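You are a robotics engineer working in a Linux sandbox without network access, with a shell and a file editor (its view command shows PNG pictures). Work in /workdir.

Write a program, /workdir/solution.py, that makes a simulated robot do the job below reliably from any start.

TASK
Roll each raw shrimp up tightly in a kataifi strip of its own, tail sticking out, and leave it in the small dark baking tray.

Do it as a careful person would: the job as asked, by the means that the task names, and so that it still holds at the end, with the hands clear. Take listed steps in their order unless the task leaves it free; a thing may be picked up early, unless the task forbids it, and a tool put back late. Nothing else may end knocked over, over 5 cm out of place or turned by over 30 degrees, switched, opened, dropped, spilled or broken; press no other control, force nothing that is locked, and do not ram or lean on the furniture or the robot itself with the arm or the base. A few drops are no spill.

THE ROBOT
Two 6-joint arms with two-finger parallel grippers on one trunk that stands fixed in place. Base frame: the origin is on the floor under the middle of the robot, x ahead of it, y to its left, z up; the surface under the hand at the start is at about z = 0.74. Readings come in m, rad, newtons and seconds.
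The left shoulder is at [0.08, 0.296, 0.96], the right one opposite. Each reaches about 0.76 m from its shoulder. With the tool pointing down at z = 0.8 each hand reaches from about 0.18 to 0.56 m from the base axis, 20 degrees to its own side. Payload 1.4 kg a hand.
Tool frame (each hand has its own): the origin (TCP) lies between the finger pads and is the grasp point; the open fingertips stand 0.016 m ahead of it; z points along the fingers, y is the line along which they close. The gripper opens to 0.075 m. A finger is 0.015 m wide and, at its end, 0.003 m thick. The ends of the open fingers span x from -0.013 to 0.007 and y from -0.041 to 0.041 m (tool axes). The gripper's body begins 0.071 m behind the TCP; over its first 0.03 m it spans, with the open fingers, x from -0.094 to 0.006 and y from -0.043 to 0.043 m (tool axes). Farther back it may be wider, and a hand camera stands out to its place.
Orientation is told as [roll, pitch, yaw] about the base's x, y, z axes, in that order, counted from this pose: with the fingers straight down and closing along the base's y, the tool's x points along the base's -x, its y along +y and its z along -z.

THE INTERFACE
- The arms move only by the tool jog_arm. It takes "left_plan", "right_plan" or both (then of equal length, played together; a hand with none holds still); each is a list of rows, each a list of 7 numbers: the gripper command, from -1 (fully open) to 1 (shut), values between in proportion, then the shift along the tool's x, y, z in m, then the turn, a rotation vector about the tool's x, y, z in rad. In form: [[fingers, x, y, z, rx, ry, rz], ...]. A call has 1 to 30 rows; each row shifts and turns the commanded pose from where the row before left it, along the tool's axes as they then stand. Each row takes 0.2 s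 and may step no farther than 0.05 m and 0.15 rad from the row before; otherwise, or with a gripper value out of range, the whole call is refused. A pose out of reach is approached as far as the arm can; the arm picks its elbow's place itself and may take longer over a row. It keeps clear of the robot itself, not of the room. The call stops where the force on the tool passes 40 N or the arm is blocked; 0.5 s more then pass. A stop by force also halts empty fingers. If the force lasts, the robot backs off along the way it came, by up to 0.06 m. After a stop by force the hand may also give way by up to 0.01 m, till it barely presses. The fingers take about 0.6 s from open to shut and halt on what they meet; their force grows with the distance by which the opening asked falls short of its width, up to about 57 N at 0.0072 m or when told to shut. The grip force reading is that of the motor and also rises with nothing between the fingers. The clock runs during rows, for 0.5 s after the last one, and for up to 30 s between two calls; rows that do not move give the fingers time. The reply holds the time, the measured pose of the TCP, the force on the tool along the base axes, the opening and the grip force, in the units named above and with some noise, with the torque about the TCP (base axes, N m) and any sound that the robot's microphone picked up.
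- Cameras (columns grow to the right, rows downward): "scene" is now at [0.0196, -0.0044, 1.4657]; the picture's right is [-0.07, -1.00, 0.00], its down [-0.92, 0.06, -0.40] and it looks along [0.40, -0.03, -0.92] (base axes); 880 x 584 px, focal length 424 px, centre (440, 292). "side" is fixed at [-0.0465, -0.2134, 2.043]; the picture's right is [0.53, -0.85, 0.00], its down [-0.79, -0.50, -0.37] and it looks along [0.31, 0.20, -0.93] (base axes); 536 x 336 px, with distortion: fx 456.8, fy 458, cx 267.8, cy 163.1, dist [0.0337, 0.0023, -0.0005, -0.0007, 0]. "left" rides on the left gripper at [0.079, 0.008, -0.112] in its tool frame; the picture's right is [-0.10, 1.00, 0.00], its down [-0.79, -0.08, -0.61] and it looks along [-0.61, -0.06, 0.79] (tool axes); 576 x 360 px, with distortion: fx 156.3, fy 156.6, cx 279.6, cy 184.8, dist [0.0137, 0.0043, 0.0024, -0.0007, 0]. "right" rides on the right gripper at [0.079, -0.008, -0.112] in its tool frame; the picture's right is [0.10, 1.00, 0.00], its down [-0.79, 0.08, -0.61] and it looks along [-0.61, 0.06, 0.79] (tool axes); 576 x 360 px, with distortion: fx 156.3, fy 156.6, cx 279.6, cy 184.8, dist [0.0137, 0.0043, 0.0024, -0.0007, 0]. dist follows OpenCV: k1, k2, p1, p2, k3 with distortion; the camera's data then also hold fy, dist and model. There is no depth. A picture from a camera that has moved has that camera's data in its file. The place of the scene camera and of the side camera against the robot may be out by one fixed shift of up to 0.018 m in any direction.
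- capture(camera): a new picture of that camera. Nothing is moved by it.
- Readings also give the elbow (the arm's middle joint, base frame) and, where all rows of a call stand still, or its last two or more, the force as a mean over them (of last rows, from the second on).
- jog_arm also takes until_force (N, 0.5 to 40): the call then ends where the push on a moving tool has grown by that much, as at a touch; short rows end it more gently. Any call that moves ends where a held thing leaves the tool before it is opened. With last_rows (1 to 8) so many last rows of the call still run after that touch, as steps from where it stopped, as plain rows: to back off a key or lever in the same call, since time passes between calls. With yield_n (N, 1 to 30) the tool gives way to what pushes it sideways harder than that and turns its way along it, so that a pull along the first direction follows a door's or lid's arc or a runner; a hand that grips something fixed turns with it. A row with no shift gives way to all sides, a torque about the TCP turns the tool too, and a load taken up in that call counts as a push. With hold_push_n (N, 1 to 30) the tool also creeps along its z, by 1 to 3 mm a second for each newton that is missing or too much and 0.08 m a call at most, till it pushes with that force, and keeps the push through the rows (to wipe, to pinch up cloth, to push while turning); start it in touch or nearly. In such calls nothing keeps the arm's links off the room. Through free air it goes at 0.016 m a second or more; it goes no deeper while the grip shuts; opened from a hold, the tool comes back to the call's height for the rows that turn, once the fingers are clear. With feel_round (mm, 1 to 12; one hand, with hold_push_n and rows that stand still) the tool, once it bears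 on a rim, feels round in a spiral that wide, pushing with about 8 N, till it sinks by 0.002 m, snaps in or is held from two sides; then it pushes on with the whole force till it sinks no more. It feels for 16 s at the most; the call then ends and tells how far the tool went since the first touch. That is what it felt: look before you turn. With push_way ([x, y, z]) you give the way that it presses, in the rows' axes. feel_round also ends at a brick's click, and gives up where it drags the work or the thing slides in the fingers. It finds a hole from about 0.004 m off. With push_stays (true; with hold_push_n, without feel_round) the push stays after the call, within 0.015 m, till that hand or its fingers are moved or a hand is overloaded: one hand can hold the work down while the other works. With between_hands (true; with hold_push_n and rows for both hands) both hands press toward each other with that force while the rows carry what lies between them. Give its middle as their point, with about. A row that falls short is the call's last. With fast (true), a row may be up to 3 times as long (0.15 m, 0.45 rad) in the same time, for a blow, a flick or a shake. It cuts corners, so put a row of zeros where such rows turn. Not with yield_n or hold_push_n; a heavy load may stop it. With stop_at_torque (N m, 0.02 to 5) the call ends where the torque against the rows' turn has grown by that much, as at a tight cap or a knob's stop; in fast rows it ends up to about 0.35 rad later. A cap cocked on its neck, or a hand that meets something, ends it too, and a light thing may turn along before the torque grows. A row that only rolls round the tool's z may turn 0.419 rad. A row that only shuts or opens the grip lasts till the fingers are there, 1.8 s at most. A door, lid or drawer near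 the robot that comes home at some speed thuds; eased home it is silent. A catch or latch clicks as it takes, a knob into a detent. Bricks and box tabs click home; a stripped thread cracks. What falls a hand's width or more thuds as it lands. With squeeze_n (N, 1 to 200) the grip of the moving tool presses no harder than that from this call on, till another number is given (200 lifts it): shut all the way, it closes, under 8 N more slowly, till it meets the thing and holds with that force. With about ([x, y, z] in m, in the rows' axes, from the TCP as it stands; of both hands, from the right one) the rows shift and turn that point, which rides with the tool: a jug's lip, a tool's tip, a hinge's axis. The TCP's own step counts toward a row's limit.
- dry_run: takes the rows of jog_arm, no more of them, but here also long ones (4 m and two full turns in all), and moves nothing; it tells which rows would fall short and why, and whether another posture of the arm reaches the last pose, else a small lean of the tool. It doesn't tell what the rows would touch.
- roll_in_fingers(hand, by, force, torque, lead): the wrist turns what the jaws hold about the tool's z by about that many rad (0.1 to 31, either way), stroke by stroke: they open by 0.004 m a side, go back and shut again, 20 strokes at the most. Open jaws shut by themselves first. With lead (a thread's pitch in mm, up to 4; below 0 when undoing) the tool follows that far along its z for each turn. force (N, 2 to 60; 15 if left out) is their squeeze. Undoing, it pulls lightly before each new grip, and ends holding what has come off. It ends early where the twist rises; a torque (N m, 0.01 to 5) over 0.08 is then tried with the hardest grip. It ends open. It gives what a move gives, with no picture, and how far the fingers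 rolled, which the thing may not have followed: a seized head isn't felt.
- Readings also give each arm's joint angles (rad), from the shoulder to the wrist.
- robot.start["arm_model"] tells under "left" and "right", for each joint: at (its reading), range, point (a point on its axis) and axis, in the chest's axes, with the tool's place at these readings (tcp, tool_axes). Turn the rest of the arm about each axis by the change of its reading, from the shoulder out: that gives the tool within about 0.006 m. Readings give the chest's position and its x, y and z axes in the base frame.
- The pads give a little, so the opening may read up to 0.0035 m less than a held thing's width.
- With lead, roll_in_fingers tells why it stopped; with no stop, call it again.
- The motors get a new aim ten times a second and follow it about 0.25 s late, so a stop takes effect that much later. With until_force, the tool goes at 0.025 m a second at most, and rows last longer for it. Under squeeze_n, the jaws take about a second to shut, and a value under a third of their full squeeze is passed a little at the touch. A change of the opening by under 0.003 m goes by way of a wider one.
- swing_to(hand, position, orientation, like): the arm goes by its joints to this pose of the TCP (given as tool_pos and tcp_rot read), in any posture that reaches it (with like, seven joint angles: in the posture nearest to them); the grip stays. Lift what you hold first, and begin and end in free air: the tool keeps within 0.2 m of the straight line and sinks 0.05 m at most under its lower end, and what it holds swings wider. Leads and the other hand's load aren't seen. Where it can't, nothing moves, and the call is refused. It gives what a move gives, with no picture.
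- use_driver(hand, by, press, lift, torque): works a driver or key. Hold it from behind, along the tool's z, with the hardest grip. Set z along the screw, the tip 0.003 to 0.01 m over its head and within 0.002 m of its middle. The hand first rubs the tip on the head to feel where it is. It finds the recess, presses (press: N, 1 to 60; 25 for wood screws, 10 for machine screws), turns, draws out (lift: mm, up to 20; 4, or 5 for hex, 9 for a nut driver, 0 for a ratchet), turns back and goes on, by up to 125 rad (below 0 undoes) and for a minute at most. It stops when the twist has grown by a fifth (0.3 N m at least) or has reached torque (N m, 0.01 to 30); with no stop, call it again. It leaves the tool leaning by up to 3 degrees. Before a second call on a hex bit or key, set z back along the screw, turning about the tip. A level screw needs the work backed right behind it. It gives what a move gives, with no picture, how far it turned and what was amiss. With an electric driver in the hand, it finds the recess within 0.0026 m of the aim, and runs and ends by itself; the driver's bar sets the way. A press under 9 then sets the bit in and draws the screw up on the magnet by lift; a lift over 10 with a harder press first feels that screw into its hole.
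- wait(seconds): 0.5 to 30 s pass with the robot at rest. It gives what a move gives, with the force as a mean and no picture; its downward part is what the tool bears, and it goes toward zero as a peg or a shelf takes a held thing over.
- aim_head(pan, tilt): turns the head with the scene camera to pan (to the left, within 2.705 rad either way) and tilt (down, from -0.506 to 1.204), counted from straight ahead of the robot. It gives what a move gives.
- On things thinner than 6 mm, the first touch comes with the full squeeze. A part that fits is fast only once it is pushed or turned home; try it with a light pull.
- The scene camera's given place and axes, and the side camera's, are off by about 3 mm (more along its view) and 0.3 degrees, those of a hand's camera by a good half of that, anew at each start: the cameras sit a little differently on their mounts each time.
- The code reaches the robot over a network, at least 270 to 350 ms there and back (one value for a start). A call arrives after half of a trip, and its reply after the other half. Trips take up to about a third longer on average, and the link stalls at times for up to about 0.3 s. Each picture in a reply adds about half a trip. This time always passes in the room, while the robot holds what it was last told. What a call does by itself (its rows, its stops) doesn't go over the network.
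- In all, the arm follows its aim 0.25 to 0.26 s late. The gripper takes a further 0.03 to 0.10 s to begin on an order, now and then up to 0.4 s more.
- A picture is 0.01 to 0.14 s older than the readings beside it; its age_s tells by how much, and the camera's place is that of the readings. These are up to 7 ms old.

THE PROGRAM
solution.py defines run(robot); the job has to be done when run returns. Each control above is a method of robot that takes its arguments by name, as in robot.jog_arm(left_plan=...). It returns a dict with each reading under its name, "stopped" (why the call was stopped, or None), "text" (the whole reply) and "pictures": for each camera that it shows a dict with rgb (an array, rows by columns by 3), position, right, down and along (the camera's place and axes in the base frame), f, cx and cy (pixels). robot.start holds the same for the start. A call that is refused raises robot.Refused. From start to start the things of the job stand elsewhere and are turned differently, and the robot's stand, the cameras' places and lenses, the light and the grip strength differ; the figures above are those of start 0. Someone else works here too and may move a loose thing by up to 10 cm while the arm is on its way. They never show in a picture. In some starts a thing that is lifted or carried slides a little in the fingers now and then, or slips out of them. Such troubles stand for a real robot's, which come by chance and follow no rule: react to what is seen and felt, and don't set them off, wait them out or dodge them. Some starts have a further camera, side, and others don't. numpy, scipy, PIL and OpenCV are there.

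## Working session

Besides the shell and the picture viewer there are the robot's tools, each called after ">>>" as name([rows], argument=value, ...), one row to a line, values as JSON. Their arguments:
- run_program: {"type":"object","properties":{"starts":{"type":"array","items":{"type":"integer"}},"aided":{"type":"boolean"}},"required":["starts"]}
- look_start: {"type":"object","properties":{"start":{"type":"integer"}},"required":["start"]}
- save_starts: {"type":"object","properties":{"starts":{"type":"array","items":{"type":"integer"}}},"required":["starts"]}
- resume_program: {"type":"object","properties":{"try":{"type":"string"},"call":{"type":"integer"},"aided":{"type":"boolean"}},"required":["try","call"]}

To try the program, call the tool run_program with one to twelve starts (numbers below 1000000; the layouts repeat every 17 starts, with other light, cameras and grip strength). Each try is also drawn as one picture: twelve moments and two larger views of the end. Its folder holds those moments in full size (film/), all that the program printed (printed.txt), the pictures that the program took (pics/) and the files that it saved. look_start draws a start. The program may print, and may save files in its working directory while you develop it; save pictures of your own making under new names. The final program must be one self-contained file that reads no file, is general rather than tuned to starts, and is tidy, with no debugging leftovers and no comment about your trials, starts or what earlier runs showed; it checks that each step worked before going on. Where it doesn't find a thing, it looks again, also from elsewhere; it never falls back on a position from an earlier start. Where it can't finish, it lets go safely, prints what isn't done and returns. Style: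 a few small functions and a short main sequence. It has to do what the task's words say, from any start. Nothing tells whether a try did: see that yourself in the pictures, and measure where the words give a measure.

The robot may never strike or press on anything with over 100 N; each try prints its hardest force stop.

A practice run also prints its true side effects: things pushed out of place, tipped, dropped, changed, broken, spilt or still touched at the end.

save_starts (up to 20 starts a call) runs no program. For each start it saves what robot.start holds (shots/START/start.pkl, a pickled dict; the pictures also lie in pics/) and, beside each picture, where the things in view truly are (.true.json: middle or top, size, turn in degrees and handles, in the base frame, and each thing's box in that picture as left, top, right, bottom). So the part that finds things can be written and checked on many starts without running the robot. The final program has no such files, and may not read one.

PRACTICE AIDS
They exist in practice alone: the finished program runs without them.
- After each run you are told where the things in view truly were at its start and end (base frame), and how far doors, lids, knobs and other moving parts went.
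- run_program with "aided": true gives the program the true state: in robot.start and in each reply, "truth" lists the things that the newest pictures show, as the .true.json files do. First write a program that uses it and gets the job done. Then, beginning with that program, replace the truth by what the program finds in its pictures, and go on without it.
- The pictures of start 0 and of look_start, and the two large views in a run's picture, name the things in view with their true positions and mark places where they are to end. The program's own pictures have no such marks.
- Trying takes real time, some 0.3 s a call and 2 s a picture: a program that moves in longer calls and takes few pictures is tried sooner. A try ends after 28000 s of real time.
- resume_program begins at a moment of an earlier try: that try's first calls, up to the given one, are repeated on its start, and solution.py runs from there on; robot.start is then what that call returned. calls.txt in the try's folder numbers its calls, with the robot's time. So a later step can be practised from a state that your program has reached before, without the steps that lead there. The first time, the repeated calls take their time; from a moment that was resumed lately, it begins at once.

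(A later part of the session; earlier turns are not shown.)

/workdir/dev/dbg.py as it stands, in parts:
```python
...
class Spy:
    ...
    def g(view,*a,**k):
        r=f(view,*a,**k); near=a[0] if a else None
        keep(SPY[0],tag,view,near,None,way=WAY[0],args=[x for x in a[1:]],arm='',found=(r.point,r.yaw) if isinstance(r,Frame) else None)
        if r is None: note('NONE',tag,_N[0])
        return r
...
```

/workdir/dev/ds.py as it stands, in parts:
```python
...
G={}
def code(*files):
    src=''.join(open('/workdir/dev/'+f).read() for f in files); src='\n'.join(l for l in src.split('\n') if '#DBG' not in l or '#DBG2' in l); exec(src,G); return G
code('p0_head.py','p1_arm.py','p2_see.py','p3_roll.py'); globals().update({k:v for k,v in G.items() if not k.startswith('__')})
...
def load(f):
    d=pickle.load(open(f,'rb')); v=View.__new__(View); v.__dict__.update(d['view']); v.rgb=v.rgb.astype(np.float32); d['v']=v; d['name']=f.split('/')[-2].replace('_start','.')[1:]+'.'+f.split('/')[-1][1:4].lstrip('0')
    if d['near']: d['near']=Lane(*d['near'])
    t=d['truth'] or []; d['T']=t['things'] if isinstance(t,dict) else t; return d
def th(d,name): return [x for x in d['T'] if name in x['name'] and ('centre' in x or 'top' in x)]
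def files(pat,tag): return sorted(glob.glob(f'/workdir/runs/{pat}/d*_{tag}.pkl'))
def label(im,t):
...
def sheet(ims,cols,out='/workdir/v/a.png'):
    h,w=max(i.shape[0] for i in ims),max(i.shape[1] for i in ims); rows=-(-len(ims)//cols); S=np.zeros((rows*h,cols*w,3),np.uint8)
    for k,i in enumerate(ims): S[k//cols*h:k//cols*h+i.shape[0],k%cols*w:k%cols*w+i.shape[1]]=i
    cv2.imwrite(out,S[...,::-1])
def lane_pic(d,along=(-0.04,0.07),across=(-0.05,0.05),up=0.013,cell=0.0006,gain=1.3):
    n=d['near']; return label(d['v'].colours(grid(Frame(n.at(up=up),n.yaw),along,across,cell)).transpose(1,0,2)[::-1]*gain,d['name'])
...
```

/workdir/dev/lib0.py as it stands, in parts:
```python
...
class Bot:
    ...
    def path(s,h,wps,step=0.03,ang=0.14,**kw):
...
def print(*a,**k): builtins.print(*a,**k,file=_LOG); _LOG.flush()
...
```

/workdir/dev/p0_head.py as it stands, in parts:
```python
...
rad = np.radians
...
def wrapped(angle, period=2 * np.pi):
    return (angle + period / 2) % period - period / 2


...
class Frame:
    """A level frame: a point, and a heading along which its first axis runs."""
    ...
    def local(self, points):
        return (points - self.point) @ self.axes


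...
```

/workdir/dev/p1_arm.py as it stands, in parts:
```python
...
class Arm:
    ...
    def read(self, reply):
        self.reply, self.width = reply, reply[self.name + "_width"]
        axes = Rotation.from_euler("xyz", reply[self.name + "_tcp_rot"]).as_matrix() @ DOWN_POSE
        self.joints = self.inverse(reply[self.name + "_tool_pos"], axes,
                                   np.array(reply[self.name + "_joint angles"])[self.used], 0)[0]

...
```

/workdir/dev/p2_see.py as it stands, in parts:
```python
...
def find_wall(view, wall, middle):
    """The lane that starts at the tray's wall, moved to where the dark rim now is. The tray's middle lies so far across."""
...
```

>>> run_program(starts=[12,13,0,15,4,16], aided=true)

```text
start 12: the program ran to its end; ended at 312 s after 166 calls; force stops 0; side effects: none; picture: runs/036_start12/film.png
truly, at the start (base frame, m): small dark baking tray top [0.44, -0.185, 0.744], turned -90.0 degrees; buttered kataifi strip middle [0.413, 0.173, 0.763], its own corners [[0.298, 0.193, 0.761], [0.297, 0.153, 0.761], [0.528, 0.155, 0.763], [0.529, 0.191, 0.763]], 100% lying open; buttered kataifi strip middle [0.412, 0.043, 0.763], its own corners [[0.296, 0.063, 0.761], [0.298, 0.026, 0.761], [0.525, 0.023, 0.763], [0.528, 0.062, 0.763]], 100% lying open; straightened raw shrimp middle [0.524, 0.391, 0.75], turned -124.0 degrees; straightened raw shrimp middle [0.39, 0.378, 0.755], turned -96.0 degrees; blue shrimp dish middle [0.356, 0.381, 0.746], turned -92.0 degrees; pastry board middle [0.443, 0.108, 0.751], turned -91.0 degrees; small dark baking tray middle [0.44, -0.185, 0.747], turned -90.0 degrees; recipe leaflet middle [0.704, 0.091, 0.873], turned -90.0 degrees
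truly, at the end (base frame, m): small dark baking tray top [0.44, -0.185, 0.744], turned -90.0 degrees; buttered kataifi strip middle [0.413, 0.173, 0.763], its own corners [[0.298, 0.193, 0.761], [0.297, 0.153, 0.761], [0.528, 0.155, 0.763], [0.529, 0.191, 0.763]], 100% lying open; buttered kataifi strip middle [0.417, 0.044, 0.764], its own corners [[0.308, 0.065, 0.763], [0.309, 0.028, 0.763], [0.526, 0.024, 0.763], [0.53, 0.063, 0.763]], 100% lying open; straightened raw shrimp middle [0.459, 0.152, 0.775], turned 91.0 degrees; straightened raw shrimp middle [0.39, 0.378, 0.755], turned -96.0 degrees; pastry board middle [0.443, 0.108, 0.751], turned -91.0 degrees; recipe leaflet middle [0.704, 0.091, 0.873], turned -90.0 degrees; blue shrimp dish middle [0.356, 0.381, 0.746], turned -92.0 degrees; small dark baking tray middle [0.44, -0.185, 0.747], turned -90.0 degrees

start 13: the program ran to its end; ended at 132 s after 77 calls; force stops 0; side effects: none; picture: runs/036_start13/film.png
truly, at the start (base frame, m): small dark baking tray top [0.39, -0.185, 0.744], turned -90.0 degrees; buttered kataifi strip middle [0.36, 0.178, 0.763], its own corners [[0.245, 0.201, 0.761], [0.244, 0.161, 0.761], [0.475, 0.157, 0.763], [0.476, 0.192, 0.763]], 100% lying open; buttered kataifi strip middle [0.355, 0.048, 0.763], its own corners [[0.24, 0.071, 0.761], [0.241, 0.034, 0.761], [0.468, 0.025, 0.763], [0.472, 0.064, 0.763]], 100% lying open; straightened raw shrimp middle [0.335, 0.368, 0.756], turned -42.0 degrees; straightened raw shrimp middle [0.426, 0.38, 0.755], turned -85.0 degrees; pastry board middle [0.388, 0.112, 0.751], turned -92.0 degrees; blue shrimp dish middle [0.392, 0.376, 0.746], turned -81.0 degrees; small dark baking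 tray middle [0.39, -0.185, 0.747], turned -90.0 degrees; recipe leaflet middle [0.65, 0.107, 0.873], turned -88.0 degrees
truly, at the end (base frame, m): small dark baking tray top [0.39, -0.185, 0.744], turned -90.0 degrees; buttered kataifi strip middle [0.36, 0.178, 0.763], its own corners [[0.245, 0.201, 0.761], [0.244, 0.161, 0.761], [0.475, 0.157, 0.763], [0.476, 0.192, 0.763]], 100% lying open; buttered kataifi strip middle [0.355, 0.048, 0.763], its own corners [[0.24, 0.071, 0.761], [0.241, 0.034, 0.761], [0.468, 0.025, 0.763], [0.472, 0.064, 0.763]], 100% lying open; straightened raw shrimp middle [0.335, 0.368, 0.756], turned -42.0 degrees; straightened raw shrimp middle [0.405, 0.198, 0.774], turned -93.0 degrees; pastry board middle [0.388, 0.112, 0.751], turned -92.0 degrees; blue shrimp dish middle [0.392, 0.376, 0.746], turned -81.0 degrees; recipe leaflet middle [0.65, 0.107, 0.873], turned -88.0 degrees; small dark baking tray middle [0.39, -0.185, 0.747], turned -90.0 degrees; sealed dough carton middle [0.65, -0.278, 0.765], turned -94.0 degrees

start 0: the program ran to its end; ended at 283 s after 164 calls; force stops 0; side effects: none; picture: runs/036_start0/film.png
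truly, at the start (base frame, m): small dark baking tray top [0.34, -0.235, 0.744], turned -90.0 degrees; buttered kataifi strip middle [0.333, 0.093, 0.763], its own corners [[0.219, 0.114, 0.761], [0.218, 0.074, 0.761], [0.449, 0.074, 0.763], [0.449, 0.109, 0.763]], 100% lying open; buttered kataifi strip middle [0.331, -0.037, 0.763], its own corners [[0.216, -0.017, 0.761], [0.217, -0.054, 0.761], [0.445, -0.058, 0.763], [0.448, -0.019, 0.763]], 100% lying open; straightened raw shrimp middle [0.297, 0.328, 0.755], turned -34.0 degrees; straightened raw shrimp middle [0.473, 0.328, 0.75], turned -76.0 degrees; pastry board middle [0.363, 0.027, 0.751], turned -91.0 degrees; blue shrimp dish middle [0.289, 0.304, 0.746], turned -83.0 degrees; small dark baking tray middle [0.34, -0.235, 0.747], turned -90.0 degrees; recipe leaflet middle [0.612, 0.05, 0.873], turned -89.0 degrees
truly, at the end (base frame, m): small dark baking tray top [0.34, -0.235, 0.744], turned -90.0 degrees; buttered kataifi strip middle [0.333, 0.093, 0.763], its own corners [[0.219, 0.114, 0.761], [0.218, 0.074, 0.761], [0.449, 0.074, 0.763], [0.449, 0.109, 0.763]], 100% lying open; buttered kataifi strip middle [0.33, -0.038, 0.763], its own corners [[0.216, -0.017, 0.761], [0.216, -0.054, 0.761], [0.444, -0.057, 0.763], [0.447, -0.018, 0.763]], 100% lying open; straightened raw shrimp middle [0.297, 0.328, 0.755], turned -34.0 degrees; straightened raw shrimp middle [0.287, 0.124, 0.774], turned -87.0 degrees; pastry board middle [0.363, 0.027, 0.751], turned -91.0 degrees; blue shrimp dish middle [0.289, 0.304, 0.746], turned -83.0 degrees; small dark baking tray middle [0.34, -0.235, 0.747], turned -90.0 degrees; recipe leaflet middle [0.612, 0.05, 0.873], turned -89.0 degrees; sealed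 dough carton middle [0.6, -0.328, 0.765], turned -94.0 degrees

start 15: the program ran to its end; ended at 295 s after 165 calls; force stops 0; side effects: none; picture: runs/036_start15/film.png
truly, at the start (base frame, m): small dark baking tray top [0.49, -0.285, 0.744], turned -90.0 degrees; buttered kataifi strip middle [0.424, 0.05, 0.763], its own corners [[0.308, 0.066, 0.761], [0.309, 0.026, 0.761], [0.54, 0.036, 0.763], [0.539, 0.072, 0.763]], 100% lying open; buttered kataifi strip middle [0.427, -0.08, 0.763], its own corners [[0.311, -0.064, 0.761], [0.314, -0.101, 0.761], [0.541, -0.095, 0.763], [0.543, -0.056, 0.763]], 100% lying open; straightened raw shrimp middle [0.409, 0.26, 0.755], turned 48.0 degrees; straightened raw shrimp middle [0.615, 0.235, 0.75], turned 66.0 degrees; pastry board middle [0.457, -0.014, 0.751], turned -88.0 degrees; blue shrimp dish middle [0.437, 0.282, 0.746], turned -107.0 degrees; small dark baking tray middle [0.49, -0.285, 0.747], turned -90.0 degrees; recipe leaflet middle [0.759, 0.0, 0.873], turned -90.0 degrees
truly, at the end (base frame, m): small dark baking tray top [0.49, -0.285, 0.744], turned -90.0 degrees; buttered kataifi strip middle [0.424, 0.049, 0.763], its own corners [[0.308, 0.066, 0.761], [0.309, 0.026, 0.761], [0.54, 0.036, 0.763], [0.539, 0.072, 0.763]], 100% lying open; buttered kataifi strip middle [0.428, -0.08, 0.763], its own corners [[0.311, -0.065, 0.761], [0.315, -0.102, 0.761], [0.542, -0.095, 0.763], [0.543, -0.056, 0.763]], 100% lying open; straightened raw shrimp middle [0.469, 0.077, 0.775], turned -92.0 degrees; straightened raw shrimp middle [0.615, 0.235, 0.75], turned 66.0 degrees; pastry board middle [0.457, -0.014, 0.751], turned -88.0 degrees; blue shrimp dish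 middle [0.437, 0.282, 0.746], turned -107.0 degrees; recipe leaflet middle [0.759, 0.0, 0.873], turned -90.0 degrees; small dark baking tray middle [0.49, -0.285, 0.747], turned -90.0 degrees

start 4: the program ran to its end; ended at 288 s after 162 calls; force stops 0; side effects: none; picture: runs/036_start4/film.png
truly, at the start (base frame, m): small dark baking tray top [0.39, -0.285, 0.744], turned -90.0 degrees; buttered kataifi strip middle [0.345, 0.072, 0.763], its own corners [[0.231, 0.097, 0.761], [0.229, 0.057, 0.761], [0.459, 0.049, 0.763], [0.461, 0.085, 0.763]], 100% lying open; buttered kataifi strip middle [0.338, -0.058, 0.763], its own corners [[0.224, -0.033, 0.761], [0.224, -0.071, 0.761], [0.451, -0.082, 0.763], [0.455, -0.043, 0.763]], 100% lying open; straightened raw shrimp middle [0.513, 0.231, 0.75], turned 90.0 degrees; straightened raw shrimp middle [0.391, 0.283, 0.755], turned -66.0 degrees; pastry board middle [0.372, 0.005, 0.751], turned -93.0 degrees; blue shrimp dish middle [0.383, 0.312, 0.746], turned -96.0 degrees; small dark baking tray middle [0.39, -0.285, 0.747], turned -90.0 degrees; recipe leaflet middle [0.655, 0.033, 0.873], turned -91.0 degrees
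truly, at the end (base frame, m): small dark baking tray top [0.39, -0.285, 0.744], turned -90.0 degrees; buttered kataifi strip middle [0.345, 0.072, 0.763], its own corners [[0.231, 0.097, 0.761], [0.229, 0.057, 0.761], [0.459, 0.049, 0.763], [0.461, 0.085, 0.763]], 100% lying open; buttered kataifi strip middle [0.338, -0.058, 0.763], its own corners [[0.224, -0.033, 0.761], [0.224, -0.071, 0.761], [0.451, -0.082, 0.763], [0.455, -0.043, 0.763]], 100% lying open; straightened raw shrimp middle [0.302, 0.104, 0.774], turned -92.0 degrees; straightened raw shrimp middle [0.391, 0.283, 0.755], turned -66.0 degrees; pastry board middle [0.373, 0.005, 0.751], turned -93.0 degrees; blue shrimp dish middle [0.383, 0.312, 0.746], turned -96.0 degrees; small dark baking tray middle [0.39, -0.285, 0.747], turned -90.0 degrees; recipe leaflet middle [0.655, 0.033, 0.873], turned -91.0 degrees; sealed dough carton middle [0.65, -0.378, 0.765], turned -94.0 degrees

start 16: the program ran to its end; ended at 285 s after 160 calls; force stops 0; side effects: none; picture: runs/036_start16/film.png
truly, at the start (base frame, m): small dark baking tray top [0.34, -0.285, 0.744], turned -90.0 degrees; buttered kataifi strip middle [0.296, 0.056, 0.763], its own corners [[0.181, 0.077, 0.761], [0.18, 0.037, 0.761], [0.411, 0.038, 0.763], [0.412, 0.073, 0.763]], 100% lying open; buttered kataifi strip middle [0.294, -0.074, 0.763], its own corners [[0.179, -0.053, 0.761], [0.18, -0.09, 0.761], [0.407, -0.094, 0.763], [0.41, -0.055, 0.763]], 100% lying open; straightened raw shrimp middle [0.239, 0.249, 0.755], turned 101.0 degrees; straightened raw shrimp middle [0.443, 0.348, 0.75], turned -69.0 degrees; pastry board middle [0.326, -0.009, 0.751], turned -91.0 degrees; blue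 shrimp dish middle [0.245, 0.277, 0.746], turned -83.0 degrees; small dark baking tray middle [0.34, -0.285, 0.747], turned -90.0 degrees; recipe leaflet middle [0.6, 0.057, 0.873], turned -89.0 degrees
truly, at the end (base frame, m): small dark baking tray top [0.34, -0.285, 0.744], turned -90.0 degrees; buttered kataifi strip middle [0.296, 0.056, 0.763], its own corners [[0.181, 0.077, 0.761], [0.18, 0.037, 0.761], [0.411, 0.038, 0.763], [0.412, 0.073, 0.763]], 100% lying open; buttered kataifi strip middle [0.294, -0.074, 0.763], its own corners [[0.179, -0.053, 0.761], [0.18, -0.09, 0.761], [0.408, -0.094, 0.763], [0.41, -0.055, 0.763]], 100% lying open; straightened raw shrimp middle [0.239, 0.249, 0.755], turned 101.0 degrees; straightened raw shrimp middle [0.256, 0.086, 0.775], turned -91.0 degrees; pastry board middle [0.326, -0.009, 0.751], turned -91.0 degrees; blue shrimp dish middle [0.245, 0.277, 0.746], turned -83.0 degrees; small dark baking tray middle [0.34, -0.285, 0.747], turned -90.0 degrees; recipe leaflet middle [0.6, 0.057, 0.873], turned -89.0 degrees; sealed dough carton middle [0.6, -0.378, 0.765], turned -94.0 degrees
```

```bash
cd /workdir; for n in 12 13 0 15 4 16; do echo "== $n"; sed -n '/^way/,$p' runs/036_start$n/log.txt | grep -v "^way\|body" | sed 's/z[-0-9.]* F[-0-9]* //; s/ | z[-0-9.]* F/|F/; s/ | z[-0-9.]* F[-0-9]* /|/g; s/\.[0-9] / /g; s/\.//g; s/  */ /g' | cut -c1-120; done
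```

```text
== 12
V0 w21,21 s11,5,51 n231|F1 s8,5,12 n230|s7,5,12 n230|s5,5,12 n230 | miss [-11 1] 3
V1 w21,21 s8,12,75 n218|F1 s8,10,19 n231|s8,11,13 n231|s6,11,13 n231 | miss [ 0 -1] 0
V2 w17,17 s7,41,79 n231|F5 s7,42,14 n218|s8,42,13 n218|s6,42,13 n218 | miss [ 0 -1] 3
V3 w17,17 s6,43,77 n218|F1 s8,42,18 n231|s2,42,13 n231|s2,40,13 n231 | miss [-2 3] 9
V0 w21,21 s7,8,76 n231|F4 s8,10,12 n218|s6,11,13 n218|s3,12,13 n218 | miss [-0 1] 3
V1 w22,22 s7,11,77 n218|F2 s7,9,20 n231|s8,9,13 n231|s6,9,13 n231 | miss [-1 -2] 0
V2 w18,18 s7,37,77 n231|F3 s7,39,11 n220|s5,41,13 n220|s-1,39,13 n220 | miss [-0 6] 3
V3 w17,17 s6,42,81 n220|F1 s8,40,16 n231|s7,40,13 n231|s5,39,13 n231 | miss [ 0 -0] 3
== 13
STOP left ['w 2 (row 2: joint 4 at its end (1 is at the shoulder); short by 0003 m and 0017 rad)']
V1 w21,21 s0,-7,56 n231|F2 s-0,-2,16 n230|s-0,-1,12 n230|s1,-2,12 n230 | miss [-0 1] 0
V2 w17,17 s-2,-33,78 n230|F1 s-1,-35,14 n231|s-2,-34,12 n231 | NONE shrimp 8
s-1,-34,12 n231 | lost
== 0
V0 w21,21 s-2,-9,52 n231|F1 s-5,-6,13 n230|s-5,-4,12 n230|s-4,-4,12 n230 | miss [ 0 -3] 0
V1 w22,22 s-5,-3,76 n230|F2 s-4,-6,19 n231|s-4,-5,12 n231|s-3,-5,12 n231 | miss [ 0 -4] -3
V2 w18,18 s-4,-36,79 n231|F2 s-2,-35,12 n230|s0,-31,10 n230|s2,-30,10 n230 | miss [4 3] 6
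V3 w19,19 s-3,-29,75 n230|F0 s-4,-30,15 n231|s-4,-29,11 n231|s-2,-28,11 n231 | miss [-4 -3] 3
V0 w22,22 s-5,-7,73 n231|F3 s-4,-4,11 n229|s0,-9,12 n229|s9,-13,13 n229 | miss [12 11] 0
V1 w21,21 s-5,-4,76 n229|F1 s-4,-6,20 n231|s-4,-6,13 n231|s-2,-5,13 n231 | miss [ 2 -4] -3
V2 w18,18 s-5,-35,79 n231|F3 s-3,-34,12 n229|s-1,-31,11 n230|s1,-32,11 n230 | miss [7 2] 3
V3 w19,19 s-4,-28,76 n230|F2 s-3,-29,14 n231|s-2,-31,12 n231|s-1,-29,12 n231 | miss [-3 -3] 3
== 15
V3 w18,18 s12,14,59 n231|F2 s-13,-25,15 n230|s-12,-25,12 n230|s-9,-27,12 n230 | miss [ 1 -2] 0
V0 w22,22 s-13,4,75 n230|F0 s-12,2,14 n231|s-11,2,12 n231|s-7,-1,12 n231 | miss [-1 0] 0
V1 w21,21 s-12,1,76 n231|F2 s-13,2,18 n230|s-14,3,12 n230|s-9,-2,12 n230 | miss [2 1] 0
V2 w18,18 s-14,-26,78 n230|F2 s-10,-26,15 n231|s-11,-28,12 n231|s-10,-30,12 n231 | miss [-0 -1] 0
V3 w18,18 s-11,-27,78 n231|F2 s-12,-26,17 n230|s-12,-26,12 n230|s-10,-28,12 n230 | miss [2 3] 3
V0 w21,21 s-16,8,72 n230|F1 s-12,2,15 n231|s-11,2,13 n231|s-7,-2,13 n231 | miss [2 1] 0
V1 w21,21 s-12,2,75 n231 | unreach
s-15,4,11 n230|F0 s-13,2,13 n230|s-9,-2,13 n230 | miss [11 7] 3
V2 w18,18 s-15,-24,81 n230|F2 s-12,-26,14 n231|s-12,-25,13 n231|s-7,-30,13 n231 | miss [ 1 -0] -3
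== 4
V0 w21,21 s-12,-6,51 n230|F0 s-17,5,13 n229|s-17,6,12 n229|s-15,2,12 n229 | miss [ 0 -3] 0
V1 w21,21 s-17,8,76 n229|F1 s-16,6,17 n230|s-14,6,13 n230|s-11,3,13 n230 | miss [-2 3] 0
V2 w19,19 s-18,-24,80 n230|F0 s-19,-23,13 n229|s-19,-23,12 n229|s-17,-26,12 n229 | miss [1 0] 0
V3 w18,18 s-17,-21,79 n229|F1 s-17,-23,16 n230|s-18,-23,12 n230|s-16,-26,12 n230 | miss [-1 -2] 0
V0 w21,21 s-16,5,76 n230|F2 s-17,5,14 n229|s-16,5,12 n229|s-16,2,12 n229 | miss [-0 1] 0
V1 w21,21 s-19,4,75 n229|F1 s-17,2,16 n230|s-17,3,13 n230|s-15,-1,13 n230 | miss [ 3 -1] 0
V2 w19,19 s-17,-22,80 n230|F2 s-16,-22,14 n229|s-16,-22,12 n229|s-16,-25,12 n229 | miss [1 0] 3
V3 w19,19 s-16,-20,79 n229|F2 s-17,-21,16 n230|s-16,-21,12 n230|s-16,-24,12 n230 | miss [-3 -2] 0
== 16
V0 w20,20 s-8,3,52 n231|F0 s-12,8,14 n230|s-11,8,13 n230|s-11,5,13 n230 | miss [3 2] 0
V1 w21,21 s-11,9,76 n230|F1 s-10,10,18 n231|s-10,9,13 n231|s-10,9,13 n231 | miss [1 0] 3
V2 w18,18 s-9,-19,79 n231|F2 s-11,-19,13 n230|s-12,-18,12 n230|s-13,-21,12 n230 | miss [1 2] 0
V3 w18,18 s-11,-21,78 n230|F1 s-10,-22,16 n231|s-8,-22,13 n231|s-9,-24,13 n231 | miss [3 0] 0
V0 w21,21 s-11,7,76 n231|F1 s-12,9,15 n230|s-12,9,13 n230|s-13,7,13 n230 | miss [3 0] 0
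V1 w21,21 s-11,12,76 n230|F1 s-10,11,18 n231|s-11,11,13 n231|s-12,9,13 n231 | miss [ 0 -1] 3
V2 w18,18 s-9,-20,79 n231|F2 s-10,-18,12 n230|s-9,-19,12 n230|s-9,-21,12 n230 | miss [4 2] 3
V3 w19,19 s-9,-15,77 n230|F2 s-10,-16,16 n231|s-8,-16,13 n231|s-11,-16,13 n231 | miss [-3 -0] 0
```

```bash
cd /workdir; python3 - <<'E'
import glob,re
for f in sorted(glob.glob('runs/03[45]_start*/log.txt')):
    L=open(f).read().split('\n'); g=lambda k:[l for l in L if l.startswith(k)]
    if not g('c w'): continue
    y=lambda l:re.search(r' y(-?\d+)',l).group(1); c=[l for l in g('c w') if ' T ' in l]
    o=[int(re.search(r' o(-?\d+)',l).group(1)) for l in c]; i=[int(re.search(r' i(-?\d+)',l).group(1)) for l in c]
    fo=g('folded')[-1]; sgn=1 if (int(re.search(r' o(-?\d+)',g('left')[-1]).group(1))*i[0]>0) else -1
    print(f[6:-8].replace('_start','.'),'laid y',y(g('laid')[-1]),'fold y',y(fo),'pinchL',re.search(r'L-?\d+,(-?\d+)',g('pinched')[-1]).group(1),'head',sgn,'i',i[0],'o',o[0],o[len(o)//2],o[-1])
E
cat > dev/t_wall.py <<'E'
import sys; sys.path.insert(0,'/workdir/dev')
from ds import *
G['Lane']=Lane; bad=[]; allres=[]
for run in sorted(glob.glob('/workdir/runs/'+sys.argv[1]+'_start*')):
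    es=[]
    for f in sorted(glob.glob(run+'/d*_wall.pkl')):
        d=load(f); t=th(d,'tray')[0]; tray=Frame(t.get('top',t.get('centre')),wrapped(rad(t['yaw']+90),np.pi)); n=d['near']
        w=find_wall(d['v'],n,*d['args']); side=np.sign(tray.local(n.point)[1])
        es.append((None if w is None else 1000*(0.082-side*tray.local(w.point)[1]),None if w is None else np.degrees(wrapped(w.yaw-tray.yaw-np.pi/2,np.pi)),f))
    if not es: continue
    m=np.median([e[0] for e in es if e[0] is not None]); r=[None if e[0] is None else round(e[0]-m) for e in es]
    bad+=[e[2] for e,x in zip(es,r) if x is None or abs(x)>3]; allres+=[x for x in r if x is not None]
    print(run[-10:].replace('_start','.'),'%+d'%side,'m%.0f'%m,'bad',[x for x in r if x is None or abs(x)>2],'yaw %.1f'%np.std([e[1] for e in es if e[1] is not None]),end=' ; ')
print(len(bad),len(allres))
if bad: sheet([lane_pic(load(f),along=(-0.06,0.07),across=(-0.08,0.08),up=0.01,cell=0.0008,gain=1.7) for f in bad[::max(1,len(bad)//12)][:12]],6)
E
python3 dev/t_wall.py '03[45]'
```

```text
34.0 laid y 6 fold y 4 pinchL -11 head 1 i 8 o -13 -3 -10
34.1 laid y 4 fold y 4 pinchL -12 head 1 i 4 o 5 28 28
34.10 laid y -1 fold y 0 pinchL 1 head 1 i -2 o -7 -7 -7
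34.11 laid y 3 fold y 4 pinchL -13 head 1 i 9 o -4 -1 -4
34.12 laid y 7 fold y 5 pinchL -23 head 1 i 10 o -15 62 19
34.2 laid y -3 fold y -2 pinchL 13 head -1 i 3 o -7 15 25
34.3 laid y 3 fold y 0 pinchL -9 head 1 i 16 o -30 -13 -13
34.4 laid y 4 fold y 2 pinchL -3 head 1 i 7 o -5 -1 -8
34.5 laid y -5 fold y -5 pinchL 12 head -1 i 3 o 12 29 19
34.7 laid y -5 fold y -3 pinchL 16 head -1 i 7 o 2 -12 -9
34.8 laid y -2 fold y -1 pinchL 5 head -1 i 4 o -9 3 3
35.0 laid y 5 fold y 5 pinchL -10 head 1 i 11 o -8 2 8
35.10 laid y 4 fold y 0 pinchL -16 head 1 i 10 o -28 -6 -3
35.11 laid y 3 fold y 2 pinchL -10 head 1 i 8 o 8 8 8
35.2 laid y -4 fold y -2 pinchL 12 head -1 i 9 o -2 1 6
35.4 laid y 6 fold y 4 pinchL -14 head 1 i 16 o -17 -11 -10
35.5 laid y -5 fold y -2 pinchL 12 head -1 i 0 o 3 10 9
35.6 laid y -2 fold y -1 pinchL 11 head -1 i 4 o 1 4 0
35.7 laid y -4 fold y -2 pinchL 14 head -1 i -4 o 30 33 35
35.8 laid y -1 fold y 0 pinchL 4 head -1 i 1 o 21 34 36
034.0 -1 m5 bad [] yaw 0.4 ; 034.1 +1 m4 bad [7, 5, 5, 12, 5, -12, 5, -3] yaw 2.1 ; 34.10 -1 m-6 bad [] yaw 0.2 ; 34.11 +1 m11 bad [3] yaw 1.2 ; 34.12 +1 m13 bad [] yaw 0.8 ; 034.2 +1 m13 bad [3, 3, -21, -13, -4, -4, -4, -4, -6, -4, -4, -4] yaw 1.3 ; 034.3 -1 m-4 bad [3, 4, 4] yaw 0.8 ; 034.4 -1 m-4 bad [4, 4] yaw 0.4 ; 034.5 -1 m-13 bad [] yaw 0.4 ; 034.7 +1 m6 bad [-4, 21] yaw 3.2 ; 034.8 -1 m6 bad [] yaw 0.0 ; 035.0 -1 m5 bad [] yaw 0.3 ; 35.10 -1 m-5 bad [] yaw 0.4 ; 35.11 +1 m14 bad [] yaw 0.0 ; 035.2 +1 m9 bad [6, 6, 5, 7, -6, -7, -8, -5] yaw 1.6 ; 035.4 -1 m61 bad [-61, -62, -64, -15, 3, 3] yaw 6.8 ; 035.5 -1 m-13 bad [] yaw 2.5 ; 035.6 +1 m-14 bad [12, -10, -7, -6, -3] yaw 1.3 ; 035.7 +1 m7 bad [-6, 18] yaw 3.2 ; 035.8 -1 m5 bad [] yaw 0.2 ; 41 275
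```

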